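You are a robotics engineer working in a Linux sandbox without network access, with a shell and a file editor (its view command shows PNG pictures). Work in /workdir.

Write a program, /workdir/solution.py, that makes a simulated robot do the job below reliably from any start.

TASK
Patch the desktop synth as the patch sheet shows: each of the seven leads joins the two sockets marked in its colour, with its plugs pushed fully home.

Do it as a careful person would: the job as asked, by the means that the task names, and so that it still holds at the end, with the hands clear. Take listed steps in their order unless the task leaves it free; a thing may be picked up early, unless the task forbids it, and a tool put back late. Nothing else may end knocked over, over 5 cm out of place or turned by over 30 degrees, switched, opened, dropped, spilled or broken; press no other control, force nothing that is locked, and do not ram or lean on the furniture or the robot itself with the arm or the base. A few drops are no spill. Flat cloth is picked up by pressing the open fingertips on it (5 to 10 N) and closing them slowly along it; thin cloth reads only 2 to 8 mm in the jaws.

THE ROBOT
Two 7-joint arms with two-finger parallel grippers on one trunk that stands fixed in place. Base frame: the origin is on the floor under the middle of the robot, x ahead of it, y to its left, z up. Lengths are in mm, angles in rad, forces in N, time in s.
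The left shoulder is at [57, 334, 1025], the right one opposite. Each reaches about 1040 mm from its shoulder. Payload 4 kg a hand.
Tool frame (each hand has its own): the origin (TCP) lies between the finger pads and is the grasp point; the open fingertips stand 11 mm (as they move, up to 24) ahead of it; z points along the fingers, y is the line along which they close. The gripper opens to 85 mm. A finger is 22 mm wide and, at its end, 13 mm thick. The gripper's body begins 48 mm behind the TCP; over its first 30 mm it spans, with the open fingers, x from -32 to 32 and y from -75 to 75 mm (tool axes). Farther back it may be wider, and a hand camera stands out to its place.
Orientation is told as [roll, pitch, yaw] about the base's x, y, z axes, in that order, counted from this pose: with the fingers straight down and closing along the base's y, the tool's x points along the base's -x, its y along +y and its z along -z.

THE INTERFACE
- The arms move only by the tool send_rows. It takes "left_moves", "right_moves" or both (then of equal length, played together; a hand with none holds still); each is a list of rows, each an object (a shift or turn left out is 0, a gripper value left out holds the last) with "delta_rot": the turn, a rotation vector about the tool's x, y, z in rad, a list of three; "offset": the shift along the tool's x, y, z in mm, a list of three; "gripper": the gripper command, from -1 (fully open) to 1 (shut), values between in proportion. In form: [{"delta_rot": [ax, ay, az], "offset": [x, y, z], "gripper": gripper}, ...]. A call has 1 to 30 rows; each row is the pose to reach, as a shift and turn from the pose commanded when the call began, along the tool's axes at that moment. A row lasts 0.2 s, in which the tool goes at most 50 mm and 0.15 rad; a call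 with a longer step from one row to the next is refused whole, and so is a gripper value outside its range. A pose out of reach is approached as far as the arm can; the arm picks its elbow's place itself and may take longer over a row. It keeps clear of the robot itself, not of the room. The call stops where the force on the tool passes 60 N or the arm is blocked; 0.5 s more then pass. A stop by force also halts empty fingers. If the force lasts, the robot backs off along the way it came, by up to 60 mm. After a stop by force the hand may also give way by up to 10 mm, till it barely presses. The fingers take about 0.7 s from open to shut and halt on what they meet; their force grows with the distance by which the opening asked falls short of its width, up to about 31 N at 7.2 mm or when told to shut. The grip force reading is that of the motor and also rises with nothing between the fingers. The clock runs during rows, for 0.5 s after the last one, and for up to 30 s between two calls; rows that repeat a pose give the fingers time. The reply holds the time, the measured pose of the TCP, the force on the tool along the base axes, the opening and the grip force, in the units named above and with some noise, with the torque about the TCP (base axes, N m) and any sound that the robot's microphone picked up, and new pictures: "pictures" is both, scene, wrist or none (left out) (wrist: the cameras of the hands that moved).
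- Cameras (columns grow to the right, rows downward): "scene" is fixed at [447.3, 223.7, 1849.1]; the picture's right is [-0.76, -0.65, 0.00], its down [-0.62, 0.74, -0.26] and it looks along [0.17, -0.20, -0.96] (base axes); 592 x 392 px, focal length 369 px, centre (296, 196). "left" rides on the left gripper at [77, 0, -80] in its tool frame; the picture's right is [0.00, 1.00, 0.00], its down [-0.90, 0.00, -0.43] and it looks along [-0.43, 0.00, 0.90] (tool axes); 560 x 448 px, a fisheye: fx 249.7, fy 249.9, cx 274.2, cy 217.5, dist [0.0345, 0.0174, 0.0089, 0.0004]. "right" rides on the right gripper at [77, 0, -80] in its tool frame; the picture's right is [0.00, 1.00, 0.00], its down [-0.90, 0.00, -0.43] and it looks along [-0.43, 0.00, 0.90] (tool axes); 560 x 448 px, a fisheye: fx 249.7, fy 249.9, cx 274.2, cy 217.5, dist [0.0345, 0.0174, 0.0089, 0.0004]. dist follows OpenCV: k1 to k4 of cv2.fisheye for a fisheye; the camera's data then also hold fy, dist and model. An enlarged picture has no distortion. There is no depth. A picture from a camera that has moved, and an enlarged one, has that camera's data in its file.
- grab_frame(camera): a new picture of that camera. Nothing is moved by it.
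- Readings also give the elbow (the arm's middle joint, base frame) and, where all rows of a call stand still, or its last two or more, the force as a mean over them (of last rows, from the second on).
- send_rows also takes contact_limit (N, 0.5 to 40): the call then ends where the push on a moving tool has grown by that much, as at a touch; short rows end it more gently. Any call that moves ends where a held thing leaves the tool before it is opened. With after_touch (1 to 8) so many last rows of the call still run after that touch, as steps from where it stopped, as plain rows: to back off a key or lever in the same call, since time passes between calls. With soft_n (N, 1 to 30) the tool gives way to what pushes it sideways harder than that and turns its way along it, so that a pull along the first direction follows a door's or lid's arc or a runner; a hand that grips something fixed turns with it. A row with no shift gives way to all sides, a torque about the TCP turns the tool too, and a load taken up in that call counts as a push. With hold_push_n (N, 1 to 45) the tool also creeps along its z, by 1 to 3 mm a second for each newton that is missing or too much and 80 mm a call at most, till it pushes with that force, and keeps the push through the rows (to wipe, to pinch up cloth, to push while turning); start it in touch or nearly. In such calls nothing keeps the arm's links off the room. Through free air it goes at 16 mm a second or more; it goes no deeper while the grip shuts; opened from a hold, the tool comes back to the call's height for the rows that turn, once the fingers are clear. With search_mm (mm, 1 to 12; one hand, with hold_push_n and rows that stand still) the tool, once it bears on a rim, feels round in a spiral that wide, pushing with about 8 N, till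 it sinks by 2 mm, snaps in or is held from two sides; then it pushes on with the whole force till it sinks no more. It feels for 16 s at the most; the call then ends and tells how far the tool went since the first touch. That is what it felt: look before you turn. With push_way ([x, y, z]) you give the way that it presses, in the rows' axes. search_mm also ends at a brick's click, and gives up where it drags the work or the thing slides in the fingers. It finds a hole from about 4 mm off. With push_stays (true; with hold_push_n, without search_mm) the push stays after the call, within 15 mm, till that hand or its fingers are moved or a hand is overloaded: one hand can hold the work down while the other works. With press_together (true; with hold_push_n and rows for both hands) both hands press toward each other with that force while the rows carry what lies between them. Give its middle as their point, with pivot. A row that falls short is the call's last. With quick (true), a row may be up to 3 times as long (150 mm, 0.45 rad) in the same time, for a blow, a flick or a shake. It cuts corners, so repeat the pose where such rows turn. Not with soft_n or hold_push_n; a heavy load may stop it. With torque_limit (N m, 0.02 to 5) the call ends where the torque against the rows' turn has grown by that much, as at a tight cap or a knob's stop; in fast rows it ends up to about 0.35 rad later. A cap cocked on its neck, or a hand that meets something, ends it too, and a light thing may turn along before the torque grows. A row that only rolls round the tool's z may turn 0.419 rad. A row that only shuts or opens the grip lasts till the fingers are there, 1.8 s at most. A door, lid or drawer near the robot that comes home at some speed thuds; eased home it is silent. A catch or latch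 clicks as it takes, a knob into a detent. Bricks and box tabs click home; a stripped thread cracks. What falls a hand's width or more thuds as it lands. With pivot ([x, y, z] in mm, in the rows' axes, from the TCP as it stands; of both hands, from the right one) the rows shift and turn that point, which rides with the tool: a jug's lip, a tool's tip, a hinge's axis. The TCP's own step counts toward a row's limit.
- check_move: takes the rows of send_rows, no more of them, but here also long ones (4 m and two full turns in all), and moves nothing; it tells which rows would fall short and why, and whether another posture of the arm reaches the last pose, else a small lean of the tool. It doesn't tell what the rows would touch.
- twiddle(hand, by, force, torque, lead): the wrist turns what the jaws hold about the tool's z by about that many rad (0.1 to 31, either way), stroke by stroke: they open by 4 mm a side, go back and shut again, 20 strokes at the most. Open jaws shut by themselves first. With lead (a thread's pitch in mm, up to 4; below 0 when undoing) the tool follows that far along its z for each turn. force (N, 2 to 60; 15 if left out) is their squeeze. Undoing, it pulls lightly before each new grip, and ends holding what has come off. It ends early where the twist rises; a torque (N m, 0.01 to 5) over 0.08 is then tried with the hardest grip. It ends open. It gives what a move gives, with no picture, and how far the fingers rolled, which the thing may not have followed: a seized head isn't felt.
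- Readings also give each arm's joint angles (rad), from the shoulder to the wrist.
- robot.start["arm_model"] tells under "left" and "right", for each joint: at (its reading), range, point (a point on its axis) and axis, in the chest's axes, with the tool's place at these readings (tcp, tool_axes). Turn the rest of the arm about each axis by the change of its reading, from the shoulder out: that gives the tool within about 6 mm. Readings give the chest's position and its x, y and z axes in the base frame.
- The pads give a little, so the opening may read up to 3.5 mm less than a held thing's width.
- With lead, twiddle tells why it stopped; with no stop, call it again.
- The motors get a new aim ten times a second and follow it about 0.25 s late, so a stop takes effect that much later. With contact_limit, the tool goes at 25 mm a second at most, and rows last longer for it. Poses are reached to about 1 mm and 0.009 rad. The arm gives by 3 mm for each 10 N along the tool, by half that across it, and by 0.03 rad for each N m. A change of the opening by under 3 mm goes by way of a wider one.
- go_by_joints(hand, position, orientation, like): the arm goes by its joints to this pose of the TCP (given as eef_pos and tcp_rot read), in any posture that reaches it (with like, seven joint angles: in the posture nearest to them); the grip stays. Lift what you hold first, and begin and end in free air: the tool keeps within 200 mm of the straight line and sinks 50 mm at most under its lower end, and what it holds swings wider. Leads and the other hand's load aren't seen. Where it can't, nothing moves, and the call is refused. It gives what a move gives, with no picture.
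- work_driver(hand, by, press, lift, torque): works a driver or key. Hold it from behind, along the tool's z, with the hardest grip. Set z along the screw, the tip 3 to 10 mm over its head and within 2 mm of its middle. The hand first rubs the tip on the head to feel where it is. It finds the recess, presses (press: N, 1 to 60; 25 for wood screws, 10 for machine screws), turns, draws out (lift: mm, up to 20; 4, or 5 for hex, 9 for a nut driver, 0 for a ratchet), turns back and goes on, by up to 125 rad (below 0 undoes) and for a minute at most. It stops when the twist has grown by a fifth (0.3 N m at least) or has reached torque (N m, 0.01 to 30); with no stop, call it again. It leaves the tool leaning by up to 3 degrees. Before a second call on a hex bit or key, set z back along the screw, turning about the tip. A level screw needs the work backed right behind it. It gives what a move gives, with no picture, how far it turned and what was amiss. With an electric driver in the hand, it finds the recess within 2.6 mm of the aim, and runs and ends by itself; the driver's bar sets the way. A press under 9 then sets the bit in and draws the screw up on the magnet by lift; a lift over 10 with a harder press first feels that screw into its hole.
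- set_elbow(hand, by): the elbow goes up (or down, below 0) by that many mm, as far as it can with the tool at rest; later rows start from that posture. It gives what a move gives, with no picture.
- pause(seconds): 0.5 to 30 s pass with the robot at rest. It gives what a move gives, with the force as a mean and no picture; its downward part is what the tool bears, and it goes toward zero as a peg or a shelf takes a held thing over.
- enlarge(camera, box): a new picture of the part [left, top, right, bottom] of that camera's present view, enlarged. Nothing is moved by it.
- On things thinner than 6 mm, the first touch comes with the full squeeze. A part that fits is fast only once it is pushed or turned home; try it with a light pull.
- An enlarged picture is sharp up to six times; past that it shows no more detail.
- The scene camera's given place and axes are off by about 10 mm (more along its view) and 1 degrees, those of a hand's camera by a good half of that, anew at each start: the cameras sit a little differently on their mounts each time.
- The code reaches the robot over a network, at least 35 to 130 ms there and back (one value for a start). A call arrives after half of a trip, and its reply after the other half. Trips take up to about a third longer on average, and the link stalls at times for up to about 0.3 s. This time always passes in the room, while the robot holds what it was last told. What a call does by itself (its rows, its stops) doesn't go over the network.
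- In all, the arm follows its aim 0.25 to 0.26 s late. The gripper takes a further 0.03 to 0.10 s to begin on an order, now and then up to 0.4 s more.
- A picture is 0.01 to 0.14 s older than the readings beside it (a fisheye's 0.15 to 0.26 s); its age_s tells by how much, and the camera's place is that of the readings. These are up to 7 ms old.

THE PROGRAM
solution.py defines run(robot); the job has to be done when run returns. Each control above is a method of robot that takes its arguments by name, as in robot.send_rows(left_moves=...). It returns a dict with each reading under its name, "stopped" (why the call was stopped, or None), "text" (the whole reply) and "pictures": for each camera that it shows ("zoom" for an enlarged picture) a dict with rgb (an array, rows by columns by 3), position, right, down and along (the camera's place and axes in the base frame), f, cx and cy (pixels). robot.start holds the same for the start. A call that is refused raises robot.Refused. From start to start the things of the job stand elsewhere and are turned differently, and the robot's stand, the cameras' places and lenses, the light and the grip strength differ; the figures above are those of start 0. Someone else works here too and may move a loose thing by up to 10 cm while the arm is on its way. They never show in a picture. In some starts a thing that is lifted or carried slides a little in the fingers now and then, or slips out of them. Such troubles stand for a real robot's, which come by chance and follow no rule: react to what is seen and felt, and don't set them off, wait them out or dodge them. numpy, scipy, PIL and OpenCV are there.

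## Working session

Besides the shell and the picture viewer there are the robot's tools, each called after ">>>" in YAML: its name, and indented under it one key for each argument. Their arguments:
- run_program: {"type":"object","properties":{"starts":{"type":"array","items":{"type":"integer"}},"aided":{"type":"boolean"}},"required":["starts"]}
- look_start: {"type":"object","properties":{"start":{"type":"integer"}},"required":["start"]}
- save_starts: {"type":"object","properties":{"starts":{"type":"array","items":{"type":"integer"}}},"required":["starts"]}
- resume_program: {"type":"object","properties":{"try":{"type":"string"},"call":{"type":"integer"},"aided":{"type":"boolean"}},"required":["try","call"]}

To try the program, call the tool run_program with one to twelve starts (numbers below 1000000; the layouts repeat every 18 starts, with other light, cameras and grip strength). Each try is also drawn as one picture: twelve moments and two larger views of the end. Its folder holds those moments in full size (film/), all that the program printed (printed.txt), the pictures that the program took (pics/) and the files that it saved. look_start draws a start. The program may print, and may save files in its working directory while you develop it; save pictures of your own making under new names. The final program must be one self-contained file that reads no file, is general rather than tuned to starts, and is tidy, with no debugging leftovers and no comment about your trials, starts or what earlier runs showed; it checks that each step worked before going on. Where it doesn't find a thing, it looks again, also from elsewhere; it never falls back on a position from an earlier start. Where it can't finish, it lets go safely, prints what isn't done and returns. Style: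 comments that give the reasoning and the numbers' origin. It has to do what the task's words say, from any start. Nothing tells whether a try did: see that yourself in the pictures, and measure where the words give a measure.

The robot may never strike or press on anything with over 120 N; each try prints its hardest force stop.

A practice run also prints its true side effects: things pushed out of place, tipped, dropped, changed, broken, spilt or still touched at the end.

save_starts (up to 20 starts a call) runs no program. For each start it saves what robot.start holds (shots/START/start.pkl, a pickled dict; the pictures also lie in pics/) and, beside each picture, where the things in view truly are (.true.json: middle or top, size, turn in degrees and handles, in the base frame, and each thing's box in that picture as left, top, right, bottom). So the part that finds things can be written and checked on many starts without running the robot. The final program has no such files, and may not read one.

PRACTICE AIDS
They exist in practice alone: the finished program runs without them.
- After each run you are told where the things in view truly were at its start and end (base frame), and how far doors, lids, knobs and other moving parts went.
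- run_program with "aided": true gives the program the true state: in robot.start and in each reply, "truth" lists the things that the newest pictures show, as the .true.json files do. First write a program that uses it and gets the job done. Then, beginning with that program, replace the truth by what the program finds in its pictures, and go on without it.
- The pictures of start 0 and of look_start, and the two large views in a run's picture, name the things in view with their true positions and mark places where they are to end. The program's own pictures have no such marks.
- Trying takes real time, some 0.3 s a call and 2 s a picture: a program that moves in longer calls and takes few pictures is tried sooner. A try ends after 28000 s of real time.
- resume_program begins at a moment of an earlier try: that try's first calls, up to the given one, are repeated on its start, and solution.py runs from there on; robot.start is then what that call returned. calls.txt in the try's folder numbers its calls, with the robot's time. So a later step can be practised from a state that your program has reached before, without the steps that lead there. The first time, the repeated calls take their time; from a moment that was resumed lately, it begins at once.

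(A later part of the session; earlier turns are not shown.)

```bash
cd /workdir && cat dev/p5_move.py dev/p6_survey.py
```

```text
# --------------------------------------------------------------------------- moving

UNFIT = 100.0


def grip_command(opening):
    return float(np.clip(1 - 2 * opening / 85.0, -1, 1))


class Body:
    """The robot's two arms and cameras, addressed by poses in the base frame."""

    def __init__(self, robot):
        self.robot = robot
        self.state = dict(robot.start)
        chest = np.array(robot.start["chest position"])
        self.arms = {h: Arm(robot.start["arm_model"][h], chest) for h in HANDS}
        self.mounts = {h: Mount() for h in HANDS}
        self.lenses = {h: robot.start["pictures"][h] for h in HANDS}
        self.poses = {}
        self.room = Room()
        self.note(robot.start)

    def note(self, reply):
        self.state.update(reply)
        for h in HANDS:
            if h + "_eef_pos" in reply:
                R = Rotation.from_euler("xyz", reply[h + "_tcp_rot"]).as_matrix() @ TOOL_ZERO
                self.poses[h] = np.array(reply[h + "_eef_pos"], float), R
        return reply

    def joints(self, h):
        return np.array(self.state[h + "_joint angles"])

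    def opening(self, h):
        return self.state[h + "_width"]

    def force(self, h):
        return np.array(self.state[h + "_wrist_force"])

    def wait(self, seconds):
        self.note(self.robot.pause(seconds=seconds))

    # ---- pictures

    def frame(self, h):
        return View(self.robot.grab_frame(camera=h)["pictures"][h], self.mounts[h])

    def look(self, h, points):
        """An enlarged picture from this hand that covers the points."""
        p, R = self.poses[h]
        axes = R @ CAMERA_AXES
        lens = dict(self.lenses[h], position=p + R @ CAMERA_AT,
                    right=axes[:, 0], down=axes[:, 1], along=axes[:, 2])
        uv, size = View(lens, self.mounts[h]).project(points), np.array(lens["rgb"].shape[1::-1])
        low = np.clip(uv.min(0) - 3, 0, size - 40)
        high = np.clip(uv.max(0) + 3, low + 40, size)
        reply = self.robot.enlarge(camera=h, box=[int(k) for k in (*low, *high)])
        view = View(reply["pictures"]["zoom"], self.mounts[h])
        self.poses[h] = view.tool_pose()   # later and finer than the reading after the move
        return view

    # ---- postures

    def clearance(self, h, q, other=None, hand_gap=0):
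        """For rows of joint angles: the least gap to the room and to the other arm."""
        balls = self.arms[h].balls(q)
        other = self.joints(OTHER[h]) if other is None else other
        gaps = self.room.distance(balls) - RADII
        gaps[:, :len(HAND_BALLS)] -= hand_gap
        gaps = gaps.min(1)
        if len(other):
            others = self.arms[OTHER[h]].balls(other)[0]
            apart = np.linalg.norm(balls[:, :, None] - others, axis=-1) - RADII[:, None] - RADII
            gaps = np.minimum(gaps, apart.min((1, 2)) - 15)
        return gaps

    def burden(self, h, q, other=None, hand_gap=0):
        """How bad rows of joint angles are: strained, near the room or the other arm, or in them."""
        gap = self.clearance(h, q, other, hand_gap)
        links = self.arms[h].balls(q)[:, len(HAND_BALLS) + 1:]
        arm_gap = (self.room.distance(links) - ARM_RADII[1:]).min(1)
        return (self.arms[h].strain(q) + np.maximum(0, 1 - gap / 30) ** 2
                + 2 * np.maximum(0, 1 - arm_gap / 80) ** 2 + UNFIT * (gap < 0))

    def posture(self, h, p, R, near=None, other=None, stay=0.03, any_roll=False):
        """(cost, joint angles) of the best posture for a pose; the cost is UNFIT or more if none is clear.
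        `other`: the other arm's joints to keep clear of; () leaves that arm out."""
        q = self.arms[h].postures(np.asarray(p, float), R)
        # With the camera toward the robot the wrist is rolled half a turn, one way or the other. Each
        # hand keeps to the way that lets it turn inward, so that it never unwinds with a lead in it.
        q = q[(q[:, 4] + q[:, 6] < 1) | any_roll]
        if not len(q):
            return 2 * UNFIT, None
        near = self.joints(h) if near is None else near
        cost = self.burden(h, q, other) + stay * np.sum((q - near) ** 2, 1)
        return cost.min(), q[cost.argmin()]

    def heading(self, h, p, inward):
        """A heading (degrees) that many degrees inward of the line from the shoulder to p."""
        reach = np.asarray(p) - self.arms[h].shoulder
        return np.degrees(np.arctan2(reach[1], reach[0])) - SIDE[h] * inward

    def path_gap(self, h, a, b):
        """Clearance on the way between two postures, not counting what the ends lack already."""
        q = a + np.linspace(0, 1, 25)[:, None] * (b - a)
        gap = self.clearance(h, q)
        tcp = self.arms[h].forward(q)[2]
        line = tcp[0] + np.linspace(0, 1, 25)[:, None] * (tcp[-1] - tcp[0])
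        stray = np.linalg.norm(tcp - line, axis=1).max() - 150
        sag = min(tcp[0, 2], tcp[-1, 2]) - 30 - tcp[:, 2].min()
        return min(gap.min() - min(gap[0] - 3, gap[-1] - 3, 15), -stray, -sag)

    def by_joints(self, h, p, R, q):
        angles = Rotation.from_matrix(R @ TOOL_ZERO).as_euler("xyz")
        try:
            reply = self.robot.go_by_joints(hand=h, position=p.tolist(), orientation=angles.tolist(),
                                            like=q.tolist())
        except self.robot.Refused as refusal:
            raise Trouble(f"the {h} hand cannot go to {p.round()}: {refusal}")
        if self.note(reply)["stopped"]:
            raise Trouble(reply["stopped"])

    def jump(self, h, p, R, q=None):
        """Go through free air by the joints, by way of a higher pose if the direct way is not clear."""
        p, now = np.asarray(p, float), self.joints(h)
        if q is None:
            cost, q = self.posture(h, p, R)
            if cost >= UNFIT:
                raise Trouble(f"the {h} hand has no clear posture at {p.round()}")
        if self.path_gap(h, now, q) < 0:
            ways = []
            _, _, _, (halfway,) = self.arms[h].forward((now + q) / 2)
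            middle = (self.poses[h][0] + p) / 2
            for shift in itertools.product((0, -80, -160), (0, -80, 80), (0, 60, 140)):
                for axes in (halfway, R, self.poses[h][1]):
                    cost, via = self.posture(h, middle + shift, axes, (now + q) / 2, stay=0.3, any_roll=True)
                    if cost < UNFIT and min(self.path_gap(h, now, via), self.path_gap(h, via, q)) >= 0:
                        ways.append((abs(via - now).max() + abs(q - via).max() + cost, len(ways),
                                     (middle + shift, axes, via)))
            if not ways:
                raise Trouble(f"the {h} hand finds no clear way to {p.round()}")
            self.by_joints(h, *min(ways)[2])
        self.by_joints(h, p, R, q)

    def swivel_for(self, h, p, R):
        """Before a straight move, set the elbow so that it cannot drift into trouble on the way."""
        arm, now = self.arms[h], self.joints(h)
        here = arm.postures(*self.poses[h])
        here = np.vstack([now, here[abs(here - now).max(1) < 1.6]])
        paths = arm.track(here, p, R)
        costs = self.burden(h, paths.reshape(-1, 7), ()).reshape(paths.shape[:2])
        costs = costs.max(0) + costs[-1] + self.burden(h, here) + 0.15 * np.sum((here - now) ** 2, 1)
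        log('   swivel', h, round(costs[0], 1), round(costs.min(), 1)) if costs[0] > 2 else 0
        for k in np.argsort(costs)[:4]:
            if costs[k] > costs[0] - 1.0:
                break
            between = arm.forward(np.linspace(now, here[k], 9))[2]
            if np.linalg.norm(between - np.linspace(between[0], between[-1], 9), axis=1).max() < 18:
                self.by_joints(h, *self.poses[h], here[k])
                return costs[k]
        return costs[0]

    # ---- straight moves

    def glide(self, goals, speed=120.0, opening=None, **options):
        """Move hands in straight lines to {hand: (p, R)}, easing in and out so that a hanging
        plug swings little. `speed` is the mean speed in mm/s. Returns the last reply."""
        starts, spans, seconds = {}, {}, 0.2
        for h, (p, R) in goals.items():
            starts[h] = p0, R0 = self.poses[h]
            spans[h] = np.asarray(p, float) - p0, rotvec(R @ R0.T)
            seconds = max(seconds, np.linalg.norm(spans[h][0]) / min(speed, 150),
                          np.linalg.norm(spans[h][1]) / 0.45)
        count = int(np.ceil(seconds / 0.2))
        shares = (1 - np.cos(np.pi * np.arange(1, count + 1) / count)) / 2
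        for chunk in np.array_split(shares, int(np.ceil(count / 30))):
            moves = {}
            for h, (shift, spin) in spans.items():
                (p0, R0), (p, R) = starts[h], self.poses[h]
                moves[h + "_moves"] = [{"offset": ((p0 + k * shift - p) @ R).tolist(),
                                        "delta_rot": rotvec(R.T @ turn(k * spin) @ R0).tolist()}
                                       for k in chunk]
                if opening is not None:
                    for row in moves[h + "_moves"]:
                        row["gripper"] = grip_command(opening)
            reply = self.note(self.robot.send_rows(**moves, **options))
            if reply["stopped"]:
                break
        return reply

    def travel(self, goals, **options):
        """A longer straight move through free air, which has to arrive."""
        for h, (p, R) in goals.items():
            self.swivel_for(h, np.asarray(p, float), R)
        stopped = self.glide(goals, **options)["stopped"]
        if stopped:
            raise Trouble(stopped)
        for h, (p, R) in goals.items():
            if np.linalg.norm(self.poses[h][0] - p) > 20:
                raise Trouble(f"the {h} hand fell short of {np.round(p)}")

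    def shift(self, h, p, R=None, **options):
        return self.glide({h: (p, self.poses[h][1] if R is None else R)}, **options)

    def place(self, h, p, R=None, within=1.0, **options):
        """A short move that is repeated till it is exact: the first one may end 2 mm off."""
        for _ in range(3):
            stopped = self.shift(h, p, R, **options)["stopped"]
            if stopped:
                raise Trouble(stopped)
            if np.linalg.norm(self.poses[h][0] - p) < within:
                break

    def grip(self, h, opening):
        self.note(self.robot.send_rows(**{h + "_moves": [{"gripper": grip_command(opening)}]}))
        return self.opening(h)

    def open_wide(self, h):
        if self.opening(h) < 80:
            self.grip(h, 85)


# --------------------------------------------------------------------------- the survey

LEVEL_WAYS = [level(angle) for angle in np.radians(np.arange(0, 360, 10))]


class Survey(Body):
    """Finds the synth, the wall, the sheet and the leads, and calibrates the hand cameras on the sockets."""

    def rest(self, h):
        """Out of the other hand's way, high over the desk's edge."""
        y = 0.0 if self.room.synth is None else self.room.synth[1]
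        p = np.array([480, max(y / 2 + SIDE[h] * 270, self.room.walls[0] + 190), 1060])
        if np.linalg.norm(self.poses[h][0] - p) > 60:
            self.jump(h, p, tool_axes(20, self.heading(h, p, 30)))

    def sockets(self):
        return socket_grid(self.room.synth)

    def view_from(self, h, target, distance, leans, inward, above=0.15, rolls=(0,)):
        """Bring the camera to the easiest of several places from which it sees `target`."""
        options = []
        for rank, (lean, turned, roll) in enumerate(itertools.product(leans, inward, rolls)):
            R = tool_axes(lean, self.heading(h, target, turned), roll * SIDE[h])
            p = camera_pose(target, distance, R, above)
            cost, q = self.posture(h, p, R)
            options.append((cost + 0.05 * rank, rank, p, R, q))
        for cost, _, p, R, q in sorted(options)[:3]:
            if cost < UNFIT:
                try:
                    self.jump(h, p, R, q)
                    return True
                except Trouble:
                    continue
        return False

    def find_synth(self):
        """Look along the desk until the grid of sockets is in view."""
        z = self.room.desk + PANEL_HEIGHT
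        for h, y, distance in (("right", -60, 400), ("left", 60, 400), ("right", -250, 360), ("left", 300, 360)):
            self.rest(OTHER[h])
            if self.view_from(h, [705, y, z], distance, (15, 25), (15, 25), above=0.3):
                view = self.look(h, corners([705, y, z], 70, 290, 0))
                score, grid = find_sockets(view, z, (560, 900, y - 400, y + 400))
                rings = ring_pixels(view, grid)
                if score > 0.45 and len(rings) >= 13:
                    across = grid[0] - grid[7]
                    self.room.synth = np.r_[grid.mean(0), np.arctan2(-across[0], across[1])]
                    self.sightings = [(view, rings)]
                    return h
        raise Trouble("the synth was not found")

    def sight_sockets(self, h):
        """Add one picture of the sockets to the calibration."""
        synth = self.room.synth
        view = self.look(h, corners(synth[:3], 45, 175, 0))
        # The uncalibrated camera is off by less than half a pitch; search only that near.
        x, y = synth[:2]
        _, grid = find_sockets(view, synth[2], (x - 60, x + 60, y - 190, y + 190))
        grid -= np.round((grid.mean(0)[1] - y) / PITCH) * (grid[0] - grid[1])
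        rings = ring_pixels(view, grid)
        if len(rings) < 10:
            return False
        self.sightings.append((view, rings))
        self.room.synth, self.misfit = adjust(self.sightings, synth, list(self.mounts.values()))
        return True

    def calibrate(self, h):
        """Views that differ in lean, heading and roll separate the mount's error from the synth's place."""
        self.rest(OTHER[h])
        seen = 0
        for distance, leans, inward, rolls in (
                (290, (10, 20, 28), (18, 28), (0,)),
                (270, (25, 35), (0, 20), (70, 50)),
                (250, (35, 25), (55, 45), (0,)),
                (230, (38, 30), (20, 30), (0,))):
            if self.view_from(h, self.room.synth[:3], distance, leans, inward, above=0.3, rolls=rolls):
                seen += self.sight_sockets(h)
                if seen == 1:
                    desk = level_grid(540, 900, -400, 600, self.room.desk, 5.0)
                    self.mounts[h].cast = colour_cast(self.frame(h), desk)
        if seen < 2:
            raise Trouble(f"the {h} camera could not be calibrated")
        self.room.desk = self.room.synth[2] - PANEL_HEIGHT

    def find_patch(self):
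        """Read the sheet; a finger may hide part of it, so other places are tried too."""
        x, y, z = self.room.synth[:3]
        for h, lean, shift, distance in (("right", 38, 0, 470), ("left", 38, 0, 470), ("right", 50, -70, 450),
                                         ("left", 50, 70, 450), ("right", 30, 70, 500), ("left", 30, -70, 500)):
            middle = np.array([x + 230, y + shift, z + 100])
            self.rest(OTHER[h])
            if self.view_from(h, middle, distance, (lean, lean + 8), (0, 15), above=0.25):
                patch = read_sheet(self.look(h, corners(middle, 30, 270, 120)))
                if patch:
                    return patch
        raise Trouble("the patch sheet could not be read")

    def find_wall(self, view):
        """The desk ends at a wall on the right: where its wood ends."""
        ys = np.arange(self.room.synth[1] - 200, -900, -4.0)
        points = np.stack(np.broadcast_arrays(np.arange(560, 760, 10.0)[:, None], ys, self.room.desk), -1)
        plain = view.sample(colour_map(view, "grey"), points) + ~view.sees(points)
        ends = np.nonzero(ndimage.minimum_filter1d(plain.mean(0), 9, origin=-4) > 0.6)[0]
        self.room.walls[0] = min(self.room.walls[0], ys[ends[0]] + 5 if len(ends) else ys[-1])
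        log('  wall', ys[ends[0]] if len(ends) else None)

    def on_desk(self, places):
        x, y, _ = places.T
        return ((x > self.room.front) & (y > self.room.walls[0] - 10)
                & (self.room.box_distance(places, SYNTH_BOX) > 0) & (self.room.box_distance(places, SHEET_BOX) > -40))

    def plugs_on_desk(self, view, colour):
        origin = view.on_level(view.centre, self.room.desk + BARREL_RADIUS)
        found = find_plugs(view, colour, origin, UP, LEVEL_WAYS, self.on_desk)
        found = [plug for plug in found if plug.score > 0.68][:2]
        if colour == "white":
            found = [white_way_round(view, plug) for plug in found]
        return [plug for plug in found if view.sees(plug.point([TIP + 8, RELIEF - 25])).all()]

    def scan(self, h, x, y, colours):
        """Look down on a part of the desk and note the plugs that lie there."""
        middle = np.array([x, y, self.room.desk])
        self.rest(OTHER[h])
        if not self.view_from(h, middle, 400, (5, 15), (20, 30, 45), above=0.2):
            return
        if h == "right":
            self.find_wall(self.frame(h))
        view = self.look(h, corners(middle, 170, 190, 0))
        for colour in colours:
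            plugs = self.plugs_on_desk(view, colour)
            log('  scan', colour, [(P3(p.at), P3(p.way[:2]), round(float(p.score), 2)) for p in plugs]) if plugs else 0
            if sum(plug.score for plug in plugs) > sum(plug.score for plug in self.lying.get(colour, [])):
                self.lying[colour] = plugs

    def survey(self):
        first = self.find_synth()
        self.calibrate(first)
        self.calibrate(OTHER[first])
        self.patch = self.find_patch()
        self.lying = {}
        y = self.room.synth[1]
        self.scan("right", 640, max(y - 130, -240), COLOURS)      # from here the wall is seen too
        self.scan("right", 670, max(y - 350, self.room.walls[0] + 190), COLOURS)
        self.scan("left", 640, y + 130, COLOURS)
        self.scan("left", 670, y + 380, COLOURS)
```

```bash
cd /workdir && cat dev/p7_hand.py
```

```text
# --------------------------------------------------------------------------- taking leads

# The closed pads reach from 14 mm behind the TCP to 23.5 mm ahead of it and are 22 mm wide.
PAD_CORNER = np.array([11.0, 0.0, 23.5])
PAD_AT = np.array([0.0, 0.0, 15.0])        # where an upright plug's axis crosses the pads
PAD_ON = -26.0                             # that place on the plug: the fingertips end 13 mm above the socket
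PICK_HEIGHT = 25.0                         # TCP over the desk: the fingertips stay 1.5 mm clear of it
BARREL_WIDTHS = (12.0, 15.3)               # readings with nothing but a barrel in the jaws
HANG_HEIGHT = 60.0                         # shoulder of a dangling plug over the desk: the pin clears other leads
CARRY_HEIGHT = 110.0                       # shoulder over the sockets: the pin passes over the other plugs
LANE = -103.0                              # the free strip in front of the synth, from the grid's middle


class Handler(Survey):
    """Plugs lie with their pins toward the robot, and no grasp on the desk holds them so that they can
    be stood upright over the synth. So one hand lifts a lead, the other takes the plug that dangles,
    and the first lets go and takes its own plug anew as it dangles."""

    def __init__(self, robot):
        super().__init__(robot)
        self.held = {}                     # hand: its plug in the tool frame; score 0 marks a doubtful hold
        self.tried = []                    # places where a grasp on the desk has been tried

    # ---- what the hands hold

    def has_barrel(self, h):
        return BARREL_WIDTHS[0] < self.opening(h) < BARREL_WIDTHS[1]

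    def close_on(self, h, plug):
        self.grip(h, 0)
        if not self.has_barrel(h):
            raise Trouble(f"the {h} jaws closed to {self.opening(h)} mm, not on a barrel")
        p, R = self.poses[h]
        local = plug.moved(R.T, -R.T @ p)
        self.held[h] = Plug(local.at * [1, 0, 1], local.way * [1, 0, 1], 1.0)     # the pads centre it

    def let_go(self, h, opening):
        self.grip(h, opening)
        self.held.pop(h, None)

    def check_holds(self, colour):
        """The opening tells whether a plug has slid on to its thin end or out of the jaws."""
        for h in list(self.held):
            if self.opening(h) < 1.0:
                below = np.r_[self.poses[h][0][:2], self.room.desk]
                self.lying[colour] = [Plug(below, UP)]
                del self.held[h]
            elif not self.has_barrel(h):
                self.held[h].score = 0.0

    def pitch(self, h):
        """Degrees between the fingers and the held plug; 90 or -90 as picked from the desk."""
        return np.degrees(np.arctan2(*self.held[h].way[[0, 2]]))

    def well_held(self, h):
        """At a usable angle, with 10 mm of barrel between the pads and the fingertips behind the collar."""
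        if h not in self.held or not self.held[h].score:
            return False
        plug = self.held[h]
        gripped = np.all(abs(plug.point(np.arange(BARREL, COLLAR))) < PAD_CORNER + [0, 5, 0], 1).sum()
        return 24 < self.pitch(h) < 54 and gripped >= 10 and (PAD_CORNER - plug.at) @ plug.way < COLLAR

    def plug_in_hand(self, h):
        p, R = self.poses[h]
        return self.held[h].moved(R, p)

    def holding(self, h, at, heading, tilt=0.0):
        """The pose that puts the held plug's shoulder at `at`, upright or with its tail tilted ahead."""
        R = tool_axes(self.pitch(h) - tilt, heading)
        return at - R @ self.held[h].at, R

    def in_lane(self, y, height):
        x0, y0, _, yaw = self.room.synth
        return np.array([x0 + LANE - np.clip(y - y0, -190, 190) * np.tan(yaw), y, self.room.desk + height])

    def back_off(self, h, distance):
        p, R = self.poses[h]
        self.shift(h, p - distance * R[:, 2], speed=70)

    # ---- picking a lead up

    def crowding(self, view, plug):
        """How much of other leads, or of its own cable, lies where the fingers would close."""
        s, t = np.meshgrid(np.arange(-33, -6, 1.5), np.r_[-32:-9:1.5, 10:33:1.5])
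        places = plug.point(s) + t[..., None] * np.cross(UP, plug.way) - 4 * UP
        taken = view.sample(sum(colour_map(view, colour) for colour in COLOURS), places)
        return float(np.mean(taken * np.where(abs(t) < 20, 1.5, 0.6)))

    def pick_pose(self, plug, roll):
        tail = np.degrees(np.arctan2(-plug.way[1], -plug.way[0]))
        return np.r_[plug.point(MIDDLE)[:2], self.room.desk + PICK_HEIGHT], tool_axes(0, tail, roll)

    def best_grasp(self, view, plugs):
        options = []
        for plug, h, roll in itertools.product(plugs, HANDS, (0, 180)):
            p, R = self.pick_pose(plug, roll)
            cost, q = self.posture(h, p + 80 * UP, R, other=(), stay=0.01)
            if cost < UNFIT:
                low = self.arms[h].track(q[None], p, R)[-1]
                parts = (cost, self.burden(h, low, (), hand_gap=-12)[0], 25 * self.crowding(view, plug),
                         3 * (1 - plug.score), roll / 400, max(0, -SIDE[h] * (p[1] - self.room.synth[1])) / 150,
                         3 * sum(np.linalg.norm(p - place) < 15 for place in self.tried))
                log('   grasp', P3(p), h, roll, P3(parts, 2))
                options.append((sum(parts), len(options), h, plug, roll, q))
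        if not options or min(options)[0] >= UNFIT:
            raise Trouble("no plug of the lead can be grasped where it lies")
        return min(options)[2:]

    def see_lying(self, colour):
        """A fresh look at a lead on the desk; if it is not where it was last seen, the desk is searched."""
        y0 = self.room.synth[1]
        spots = [("right", 600, y0 - 100), ("left", 600, y0 + 130), ("left", 670, y0 + 380),
                 ("right", 670, max(y0 - 350, self.room.walls[0] + 190)), ("left", 700, y0 + 620)]
        last = self.lying[colour][0].at[1] if self.lying.get(colour) else y0
        spots.sort(key=lambda spot: abs(spot[2] - last))
        for spot in [None] + spots:
            if spot:
                self.lying[colour] = []
                self.scan(*spot, [colour])
            if self.lying.get(colour):
                middle = np.mean([plug.point(-30) for plug in self.lying[colour]], axis=0)
                h = "left" if middle[1] > y0 - 20 else "right"
                self.rest(OTHER[h])
                self.open_wide(h)
                if self.view_from(h, middle, 260, (5, 15), (20, 35, 50), above=0.25):
                    view = self.look(h, corners(middle, 115, 115, 0))
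                    self.lying[colour] = self.plugs_on_desk(view, colour)
                    if self.lying[colour]:
                        return view
        raise Trouble(f"the {colour} lead was not found")

    def pick(self, colour):
        """Take one plug from the desk, from straight above, and lift it."""
        view = self.see_lying(colour)
        h, chosen, roll, q = self.best_grasp(view, self.lying[colour])
        p, R = self.pick_pose(chosen, roll)
        self.tried.append(p)
        self.rest(OTHER[h])
        self.jump(h, p + 80 * UP, R, q)
        self.grip(h, 36)                   # narrow enough to pass the plug that lies 44 mm beside it
        view = self.look(h, corners(chosen.point(-25), 65, 65, 0))
        near = [plug for plug in self.plugs_on_desk(view, colour) if abs(plug.way @ chosen.way) > 0.9
                and np.linalg.norm(plug.point(MIDDLE) - chosen.point(MIDDLE)) < 20]
        if not near:
            raise Trouble(f"the {colour} plug is no longer where it was")
        plug = near[0]
        p, R = self.pick_pose(plug.pointed(plug.way * np.sign(plug.way @ chosen.way)), roll)
        self.place(h, p + 22 * UP, R, within=1.5)
        self.shift(h, p, R, contact_limit=8)
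        try:
            if self.poses[h][0][2] > p[2] + 5:
                raise Trouble(f"the {h} fingers met something beside the {colour} plug")
            self.close_on(h, plug)
        except Trouble:
            self.grip(h, 36)
            self.back_off(h, 90)
            raise
        self.travel({h: (p + 110 * UP, R)}, speed=80)

    # ---- from hand to hand

    def lean_pose(self, h, p, lean, heading):
        """A pose with the held plug's tail toward the heading, whichever way round it was picked."""
        return p, tool_axes(lean, heading, 180 * (self.pitch(h) < 0))

    def hang_pose(self, h, y, higher=0.0):
        """A pose from which the lead's free plug dangles over the lane at y. The cable leaves the
        held plug's tail and droops; how far out and how far down was measured in pictures."""
        heading = -SIDE[h] * 75
        spot, ahead = self.in_lane(y, HANG_HEIGHT + higher), level(np.radians(heading))
        if abs(self.pitch(h)) > 65:
            return self.lean_pose(h, spot - 78 * ahead + 270 * UP, 10, heading)
        return self.holding(h, spot - 90 * ahead + 195 * UP, heading, tilt=25)

    def over_synth(self, h):
        x, y, _ = self.room.to_synth(self.plug_in_hand(h).at)
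        return x > SYNTH_BOX[0] - 10 and abs(y) < SYNTH_BOX[2] + 10

    def bring_to_lane(self, h, y):
        """Raise the lead till it hangs free before it is carried along the desk."""
        here, R = self.poses[h]
        stop = np.clip(here[1] - SIDE[h] * 40, self.room.walls[0] + 240, 520)
        if self.over_synth(h):
            self.travel({h: (np.r_[here[0] - 40, here[1], self.room.desk + 390], R)}, speed=70)
            poses = [self.hang_pose(h, y, higher=110)]
        elif abs(stop - y) > 60 and here[2] < self.room.desk + 230:
            poses = [self.hang_pose(h, stop)]
        else:
            poses = []
        for p, R in poses + [self.hang_pose(h, y)]:
            if np.linalg.norm(self.poses[h][0] - p) < 8:
                continue
            if self.swivel_for(h, p, R) < 12:
                self.travel({h: (p, R)}, speed=100)
            else:
                self.jump(h, p, R)

    def see_hanging(self, h, colour, guess, margin, plane=None):
        """The dangling plug, and the normal of the plane in which this picture shows it. One picture
        hardly tells the lean toward the camera, so the `plane` from a picture taken aside is used too."""
        view = self.look(h, guess.box(margin))
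        origin = guess.point(MIDDLE)
        normal = unit((origin - view.at) * [1, 1, 0])
        ways = [turn(angle * normal) @ -UP for angle in np.radians([-24, -12, 0, 12, 24])]
        found = find_plugs(view, colour, origin, normal, ways, depths=np.linspace(-1, 1, 7) * 1.3 * margin,
                           allowed=lambda places: np.linalg.norm(places - origin, axis=1) < 1.7 * margin + 20)
        fits = []
        for plug in found[:3]:
            fit = fit_plug(view, plug, lambda at, way: way[:2] / 0.1)
            if plane is not None:
                way = np.cross(plane, across(view.at, fit.at, fit.way)[0])
                fit = fit_plug(view, fit.pointed(way * -np.sign(way[2])),
                               lambda at, way: np.r_[way[:2] / 0.1, way @ plane / 0.008])
            fits.append(fit)
        log('  hanging', h, [(P3(f.point(PAD_ON)), P3(f.way), round(float(p.score), 2), round(float(f.score), 2)) for p, f in zip(found, fits)], truth(self, colour))
        scores = [plug.score + fit.score for plug, fit in zip(found, fits)]
        if not found or max(scores) < 1.2:
            return None, None
        fit = fits[np.argmax(scores)]
        return fit, across(view.at, fit.at, fit.way)[0]

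    def find_hanging(self, h, colour, y, lean):
        """Look for the dangling plug from the outer side, some 35 degrees off the way the hand will come."""
        guess = Plug(self.in_lane(y, HANG_HEIGHT), -UP)
        for inward, back, aside, margin in ((22, 105, 115, 55), (22, 125, 115, 65), (30, 170, 90, 95)):
            R = tool_axes(lean, self.heading(h, guess.at, inward))
            self.jump(h, guess.point(PAD_ON) - back * R[:, 2] + SIDE[h] * aside * R[:, 1], R)
            self.wait(1.5)                 # the swing dies down
            plug, plane = self.see_hanging(h, colour, guess, margin)
            if plug:
                return plug, plane
        return None, None

    def take(self, h, colour, y, lean, plug, plane):
        """Grasp the dangling plug with leaning fingers, the camera below them, once it hangs still."""
        heading = self.heading(h, self.in_lane(y, 0), 22)
        ahead, short, still = level(np.radians(heading)), 32.0, 6.0
        for _ in range(9):
            # The cable keeps some of its bend. Where that bows toward the hand, the pin points ahead,
            # and the hand has to lean farther or its body would push the cable away.
            bow = np.degrees(np.arcsin(np.clip(plug.way @ ahead, -0.17, 0.17)))
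            R = tool_axes(min(lean + max(0.8 * bow, 0), 48) + bow, heading)
            p = plug.point(PAD_ON) - R @ (PAD_AT + [-0.5 * short, 0, short])
            self.travel({h: (p, R)}, opening=56, speed=90)
            seen, _ = self.see_hanging(h, colour, plug, 20, plane)
            if not seen:
                raise Trouble(f"the dangling {colour} plug went out of sight")
            moved = seen.point(PAD_ON) - plug.point(PAD_ON)
            if short:
                plug, was_still, still = seen, np.linalg.norm(moved) < still, 3.0
                if was_still:
                    short = 0.0
                else:
                    self.wait(1.3)
            elif np.linalg.norm(moved) < 4:
                p = seen.point(PAD_ON) - R @ PAD_AT
                if np.linalg.norm(self.poses[h][0] - p) > 2.5:
                    self.shift(h, p, R)
                return self.close_on(h, seen)
            else:
                lean, short = lean + 5 * (moved @ ahead > 3), 32.0
        raise Trouble(f"the dangling {colour} plug does not keep still")

    def take_dangling(self, colour, y, leans):
        (holder,) = self.held
        h = OTHER[holder]
        if np.linalg.norm(self.poses[holder][0] - self.hang_pose(holder, y)[0]) > 30:
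            self.rest(h)
            self.bring_to_lane(holder, y)
        self.open_wide(h)
        plug, plane = self.find_hanging(h, colour, y, leans[h])
        if not plug:
            self.check_holds(colour)
            self.put_down(y)
            raise Trouble(f"no {colour} plug was seen dangling")
        try:
            self.take(h, colour, y, leans[h], plug, plane)
        except Trouble:
            self.grip(h, 85)
            self.back_off(h, 70)
            raise

    def carry(self, y):
        """Both hands, each with a plug, side by side over the lane."""
        self.travel({h: self.holding(h, self.in_lane(y + SIDE[h] * 62, PANEL_HEIGHT + CARRY_HEIGHT + 20),
                                     self.heading(h, self.in_lane(y, 0), 22)) for h in HANDS}, speed=90)

    def release_to_dangle(self, h, y):
        """Bring the plug to where it will hang from the other hand, so that it swings little, and open."""
        if any(map(self.over_synth, HANDS)):
            self.carry(y)
        heading = self.heading(h, self.in_lane(y, 0), 25)
        p, R = self.lean_pose(h, self.in_lane(y, HANG_HEIGHT + 45) - 15 * level(np.radians(heading)), 35, heading)
        self.travel({h: (p - 18 * R[:, 2], R), OTHER[h]: self.hang_pose(OTHER[h], y)}, speed=90)
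        self.let_go(h, 85)
        self.back_off(h, 60)

    def put_down(self, y):
        """Lay the lead that is in the hands along the lane."""
        if len(self.held) == 2:
            self.release_to_dangle(max(HANDS, key=lambda h: abs(self.pitch(h))), y)
        for h in list(self.held):
            self.rest(OTHER[h])
            self.bring_to_lane(h, y)
            low = self.in_lane(y + SIDE[h] * 150, PICK_HEIGHT + 3) - [15, 0, 0]
            self.travel({h: (low + 70 * UP, self.poses[h][1])}, speed=80)
            self.shift(h, low, contact_limit=4)
            self.let_go(h, 40)
            self.back_off(h, 110)
```

```bash
cd /workdir && cat dev/p8_job.py dev/dbg.py dev/e7.py
```

```text
# --------------------------------------------------------------------------- plugging in

ENTRY_DEPTH = 13.0                         # the pin slides freely for 19 mm, then meets the contact spring
PUSH = 24.0                                # N; the spring gives at about 15 N


class Patcher(Handler):
    """Plugs the leads in, one plug after the other, and puts right what went wrong on the way."""

    def __init__(self, robot):
        super().__init__(robot)
        self.seated = {}                   # socket: colour of the plug that is home in it

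    # ---- planning

    def sockets_of(self, colour):
        """Each hand serves the socket on its side."""
        return dict(zip(HANDS, sorted(self.patch[colour], key=lambda k: -self.sockets()[k][1])))

    def lead_order(self):
        """The lane is cleared first; else the order in which the hands pass over the fewest plugs."""
        places, costs = self.sockets(), {}
        for early, late in itertools.permutations(COLOURS, 2):
            costs[early, late] = 5.0 * any(abs(self.room.to_synth(plug.at)[1]) < SYNTH_BOX[2]
                                           for plug in self.lying.get(late, []))
            for (h, k), j in itertools.product(self.sockets_of(late).items(), self.patch[early]):
                back, aside, _ = (places[k] - places[j]) @ turn(-SIDE[h] * 0.7 * UP)
                costs[early, late] += (10 < back < 130) * np.exp(-(aside / 28) ** 2)
        return min(itertools.permutations(COLOURS),
                   key=lambda order: sum(costs[pair] for pair in itertools.combinations(order, 2)))

    def plan_socket(self, h, k):
        """(lean, heading) for a socket. Steep fingers clear the plugs in front best; far sockets need more lean."""
        socket, options = self.sockets()[k], []
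        for lean, inward in itertools.product((34, 37, 40, 43, 46), (15, 22, 30, 40)):
            heading = self.heading(h, socket, inward)
            R = tool_axes(lean, heading)
            p = socket - PAD_ON * UP - R @ PAD_AT
            cost = max(self.posture(h, p + [8, -SIDE[h] * 5, z], R, other=(), stay=0)[0] for z in (0, CARRY_HEIGHT))
            options.append((cost + 0.04 * (lean - 34) + 0.01 * abs(-SIDE[h] * heading - 40), lean, heading))
        if min(options)[0] >= UNFIT:
            raise Trouble(f"the {h} hand cannot reach the socket at {socket.round()}")
        return min(options)[1:]

    # ---- looking

    def measure_in_hand(self, h, colour, view):
        """The plug may have slid between the pads. Its pitch there is hard to see and is left as it was."""
        p, R = view.tool_pose()
        old = self.held[h]
        slides = np.array(list(itertools.product(np.arange(-14, 14.1), np.arange(-6, 6.1, 1.5))))
        shifts = slides @ [old.way, np.cross([0, 1, 0], old.way)]
        scores = pattern_scores(view, colour, (old.point(MIDDLE) + shifts) @ R.T + p,
                                np.tile(R @ old.way, (len(shifts), 1)))
        slid = old.moved(np.eye(3), shifts[np.argmax(scores - np.sum((slides / [40, 20]) ** 2, 1))])
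        fits = []
        for start in (old, slid):
            def prior(at, way):
                return np.r_[((at - p) @ R - start.at * [1, 0, 1]) / [1.5, 1, 1.5], (way @ R - old.way) / 0.008]
            fit = fit_plug(view, start.moved(R, p), prior, lambda points: behind_fingers(view.at, (p, R), points))
            fits.append(fit.moved(R.T, -R.T @ p))
        log('  in hand', h, P3(old.at), P3(old.way), '->', [(P3(k.at), P3(k.way), round(float(k.score), 2)) for k in fits], truth(self, colour))
        fit = fits[int(fits[1].score > fits[0].score + 0.1)]
        self.held[h] = Plug(fit.at, fit.way * [1, 0, 1], fit.score * (fit.score > 0.4))

    def socket_offset(self, view, socket):
        """Where this picture has the nearby rings, against the survey."""
        sockets = self.sockets()
        near = [k for k in range(16) if k not in self.seated and np.linalg.norm(sockets[k] - socket) < 65]
        seen = ring_pixels(view, sockets[near])
        offsets = [view.on_level(uv, socket[2]) - sockets[near[k]] for k, uv in seen.items()]
        log('  rings', [P3(o[:2]) for o in offsets])
        return np.median(offsets, axis=0) if offsets else np.zeros(3)

    def standing_height(self, view, colour, socket):
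        """How far a plug's shoulder stands over this socket; None if no plug is seen upright there."""
        tries = np.array(list(itertools.product((-1, 0, 1), (-1, 0, 1), np.arange(-4, 28, 0.5))))
        scores = pattern_scores(view, colour, socket + tries - MIDDLE * UP, np.tile(-UP, (len(tries), 1)))
        fits = [fit_plug(view, Plug(socket + start, -UP),
                         lambda at, way: np.r_[(at - socket)[:2] / 0.4, way[:2] / 0.005],
                         lambda points: points[..., 2] < socket[2] + 1)
                for start in (np.zeros(3), tries[scores > scores.max() - 0.02].mean(0))]
        log('  standing', colour, round(float(scores.max()), 2), P3(tries[scores > scores.max() - 0.02].mean(0)), [(P3(f.at - socket), round(float(f.score), 2)) for f in fits], truth(self, colour))
        fit = fits[int(fits[1].score > fits[0].score)]
        return fit.at[2] - socket[2] if fit.score > 0.4 else None

    # ---- one plug

    def depth(self, h, socket):
        return socket[2] - self.plug_in_hand(h).point(TIP)[2]

    def sink(self, h, distance, step, **options):
        """Straight down in short rows, till the force stops it."""
        down = self.poses[h][1].T @ -UP
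        rows = [{"offset": (k * down).tolist()} for k in np.linspace(0, distance, int(abs(distance) / step) + 2)[1:]]
        return self.note(self.robot.send_rows(**{h + "_moves": rows}, **options))

    def enter(self, h, aim, heading):
        """Find the hole by light touches. The funnel takes a pin that is 3 mm off, and what is least
        sure is the pitch in the pads: 4 degrees of it move the tip by 3.5 mm."""
        measured = self.held[h]
        for pitch, aside in ((0, 0), (4, 0), (-4, 0), (8, 0), (-8, 0), (0, 2.5), (0, -2.5)):
            self.held[h] = measured.pointed(turn([0, np.radians(pitch), 0]) @ measured.way)
            p, R = self.holding(h, aim + (TIP + 4) * UP, heading)
            self.place(h, p + aside * R[:, 1], R, within=0.8, speed=40)
            self.sink(h, 4 + ENTRY_DEPTH, 2.5, contact_limit=7)
            log('  entered', pitch, aside, P3(self.plug_in_hand(h).at - aim), P3(self.force(h)))
            if not self.has_barrel(h):
                break
            if self.depth(h, aim) > 7:
                return True
            self.shift(h, p + 2 * UP, speed=40)
        self.held[h] = Plug(measured.at, measured.way, 0.0)
        return False

    def grasp_standing(self, h, plug, lean, heading):
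        R = tool_axes(lean, heading)
        self.place(h, plug.point(PAD_ON) - R @ PAD_AT, R, within=0.8, speed=40)
        self.close_on(h, plug)

    def press_home(self, h, colour, socket, lean, heading):
        """Push till the plug snaps in, and see that it is down. A plug that is held askew jams;
        then the fingers take it anew as it stands in the socket."""
        snapped = False
        for attempt in range(4):
            # The arm yields 0.7 mm for each newton, so the rows go far enough to build the force up.
            reply = self.sink(h, TIP - self.depth(h, socket) + 35, 3.0, contact_limit=PUSH + 3 * attempt, **push_mode(self))
            snapped |= "snap" in reply.get("heard", "")
            log('  pushed', h, colour, P3(self.plug_in_hand(h).at - socket), P3(self.force(h)), 'snap', snapped, 'pitch', round(self.pitch(h)), 'heading', round(heading))
            if self.depth(h, socket) < ENTRY_DEPTH:
                return False
            felt = max(TIP - self.depth(h, socket), 0)
            self.let_go(h, 28)
            seen = self.standing_height(self.look(h, Plug(socket, -UP).box(14)), colour, socket)
            height = felt if seen is None else seen
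            if height < (2.5 if snapped else 1.5 if attempt else -np.inf):
                return True
            self.grasp_standing(h, Plug(socket + height * UP, -UP), lean, heading)
        return False

    def leave(self, h):
        """Draw the open fingers back out of the cables, feeling for a snag."""
        p, R = self.poses[h]
        self.shift(h, p - 45 * R[:, 2], contact_limit=8)
        self.travel({h: (p - 120 * R[:, 2] + 20 * UP, R)}, speed=70)

    def lift_out(self, h, socket, heading):
        self.sink(h, -self.depth(h, socket) - 40, 3.0, contact_limit=40)
        if self.depth(h, socket) > -3:
            raise Trouble("the plug does not come out of its socket")
        self.travel({h: self.holding(h, socket + CARRY_HEIGHT * UP, heading)}, speed=60)

    def insert(self, h, colour, k, lean, heading):
        socket = self.sockets()[k]
        self.travel({h: self.holding(h, socket + (TIP + 22) * UP, heading)}, speed=70)
        view = self.look(h, np.vstack([self.plug_in_hand(h).box(14), corners(socket, 30, 45, 0)]))
        self.measure_in_hand(h, colour, view)
        # The camera's error along its view is mostly shared by the plug and the rings.
        offset, ahead = self.socket_offset(view, socket), level(np.radians(heading))
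        aim = socket + offset - 0.6 * ahead * (offset @ ahead)
        if not (self.well_held(h) and self.enter(h, aim, heading)
                and self.press_home(h, colour, aim, lean, heading)):
            self.held[h].score = 0.0
            self.lift_out(h, socket, heading)
            raise Trouble(f"the {colour} plug did not go into its socket")
        self.seated[k] = colour
        self.leave(h)

    def reach_standing(self, h, colour, k, lean, heading):
        """Grasp a plug that stands in a socket."""
        socket, R = self.sockets()[k], tool_axes(lean, heading)
        p = socket - PAD_ON * UP - R @ PAD_AT
        self.grip(h, 28)
        self.jump(h, p - 120 * R[:, 2] + 20 * UP, R)
        self.travel({h: (p - 45 * R[:, 2], R)}, speed=70)
        height = self.standing_height(self.look(h, Plug(socket, -UP).box(16)), colour, socket)
        try:
            if height is None:
                raise Trouble(f"no {colour} plug is seen in its socket")
            if self.shift(h, p + height * UP, R, contact_limit=8)["stopped"]:
                raise Trouble(f"the {h} fingers met something beside the {colour} plug")
            self.grasp_standing(h, Plug(socket + height * UP, -UP), lean, heading)
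        except Trouble:
            self.grip(h, 28)
            self.leave(h)
            raise

    # ---- one lead

    def beside(self, h, socket, heading):
        """Where a hand waits with its plug while the other one works at `socket`: the hands need
        115 mm between them, and the cable reaches that far."""
        return self.holding(h, socket + [-15, SIDE[h] * 118, CARRY_HEIGHT], heading)

    def plug_in(self, colour, hands, sockets, plans):
        """Plug the next plug in; with two to go, the hand that waits is the one nearer the robot's middle."""
        spots = {h: self.sockets()[k] for h, k in sockets.items()}
        h = hands[0] if len(hands) == 1 else HANDS[int(spots["left"][1] + spots["right"][1] > 0)]
        goals = {h: self.holding(h, spots[h] + CARRY_HEIGHT * UP, plans[h][1])}
        if len(hands) == 1:
            self.rest(OTHER[h])
        else:
            if not all(map(self.over_synth, HANDS)):
                self.carry(np.mean([self.plug_in_hand(k).at[1] for k in HANDS]))
            goals[OTHER[h]] = self.beside(OTHER[h], spots[h], plans[OTHER[h]][1])
        self.travel(goals, speed=90)
        self.insert(h, colour, sockets[h], *plans[h])

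    def unplug(self, h, colour, sockets, plans):
        """The lead's other plug was lost or is badly held; this one is drawn to get at it again."""
        other, socket = OTHER[h], self.sockets()[sockets[h]]
        if other in self.held:
            self.travel({other: self.beside(other, socket, plans[other][1])}, speed=70)
        else:
            self.rest(other)
        self.reach_standing(h, colour, sockets[h], *plans[h])
        del self.seated[sockets[h]]
        self.lift_out(h, socket, plans[h][1])

    def patch_lead(self, colour):
        """Take whatever step the lead's present state calls for, till both its plugs are home."""
        sockets = self.sockets_of(colour)
        plans = {h: self.plan_socket(h, k) for h, k in sockets.items()}
        y = np.clip(self.sockets()[self.patch[colour], 1].mean(), -120, 120)
        log('LEAD', colour, sockets, plans, 't', self.state['time'])
        self.tried, troubles = [], 0
        for _ in range(40):
            self.check_holds(colour)
            to_go = [h for h in HANDS if sockets[h] not in self.seated]
            unready = [h for h in to_go if not self.well_held(h)]
            if not to_go or troubles > 7:
                break
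            try:
                if not unready:
                    self.plug_in(colour, to_go, sockets, plans)
                elif len(to_go) == 1:
                    self.unplug(OTHER[to_go[0]], colour, sockets, plans)
                elif not self.held:
                    self.pick(colour)
                elif len(self.held) == 1:
                    self.take_dangling(colour, y, {h: plans[h][0] for h in HANDS})
                else:
                    self.release_to_dangle(max(unready, key=lambda h: abs(self.pitch(h))), y)
            except Trouble as trouble:
                troubles += 1
                log('TROUBLE', colour, trouble, 't', self.state['time'])
        self.put_down(y)
        return not to_go




# ======================= dev only =======================
import pickle as _pk, time as _tm, traceback as _tb
np.set_printoptions(suppress=True, linewidth=220, precision=1)
_LOG = open('log.txt', 'w')
def log(*a):
    print(*a, file=_LOG); _LOG.flush()
class Spy:
    def __init__(s, robot):
        s.r = robot; s.start = robot.start; s.Refused = robot.Refused; s.n = 0; s.calls = []; s.truth = []
    def __getattr__(s, name):
        f = getattr(s.r, name)
        def call(**kw):
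            s.n += 1
            try: r = f(**kw)
            except s.Refused as e:
                log('#%d %s REFUSED %s' % (s.n, name, e)); raise
            if 'truth' in r: s.truth = r['truth']
            s.calls.append((s.n, name, kw, {k: v for k, v in r.items() if k != 'pictures'}))
            hs = [h for h in HANDS if h + '_moves' in kw or kw.get('hand') == h]
            opt = {k: v for k, v in kw.items() if not k.endswith('_moves') and k not in ('position', 'orientation', 'like', 'hand')}
            line = '#%d %s t=%s %s' % (s.n, name, r.get('time', ''), opt or '')
            for h in hs:
                if h + '_eef_pos' in r:
                    line += ' | %s %s F%s w%s q%s e%s' % (h[0], r[h + '_eef_pos'], r[h + '_wrist_force'], r[h + '_width'], [round(a, 2) for a in r[h + '_joint angles']], [int(a) for a in r[h + '_elbow']])
            known = ('time', 'left', 'right', 'chest')
            extra = [l for l in r.get('text', '').split('\n') if not l.startswith(known) and name not in ('enlarge', 'grab_frame')]
            if name == 'check_move': extra = [r['text']]
            log(line, *extra)
            return r
        return call
def P3(v, n=1): return np.round(np.asarray(v, float), n if np.abs(v).max() > 1.5 else 3).tolist()
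def truth(b, colour):
    return ' '.join('T%s/%s' % ([int(k) for k in t['centre']], t.get('tilt')) for t in b.robot.truth if t['name'] == colour + ' synth plug')
_N = [0]
def push_mode(b):
    _N[0] += 1
    return {'soft_n': 3} if _N[0] % 3 == 0 else {}
def run(robot):
    b = Patcher(Spy(robot))
    try:
        b.survey()
        log('synth', b.room.synth.round(3).tolist(), round(b.misfit, 2), 'wall', b.room.walls[0], b.patch)
        log('mounts', [(m.error.round(2).tolist(), m.cast.round(3).tolist()) for m in b.mounts.values()])
        order = b.lead_order()
        log('lying', {c: len(p) for c, p in b.lying.items()}, order)
        for c in order:
            log('RESULT', c, b.patch_lead(c))
        for h in HANDS: b.rest(h)
        for h, dy in (('left', 70), ('right', -70)):
            b.rest(OTHER[h]); b.open_wide(h)
            b.view_from(h, b.room.synth[:3] + [0, dy, 20], 260, (20, 28), (0, 15), above=0.15)
            v = b.look(h, corners(b.room.synth[:3] + [0, 0, 25], 40, 165, 25))
            for k, c in b.seated.items(): b.standing_height(v, c, b.sockets()[k])
        for h in HANDS: b.rest(h)
    except Exception: log(_tb.format_exc())
    b.robot.enlarge(camera='scene', box=[150, 60, 450, 300])
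    _pk.dump(b.robot.calls, open('calls.pkl', 'wb'))
```

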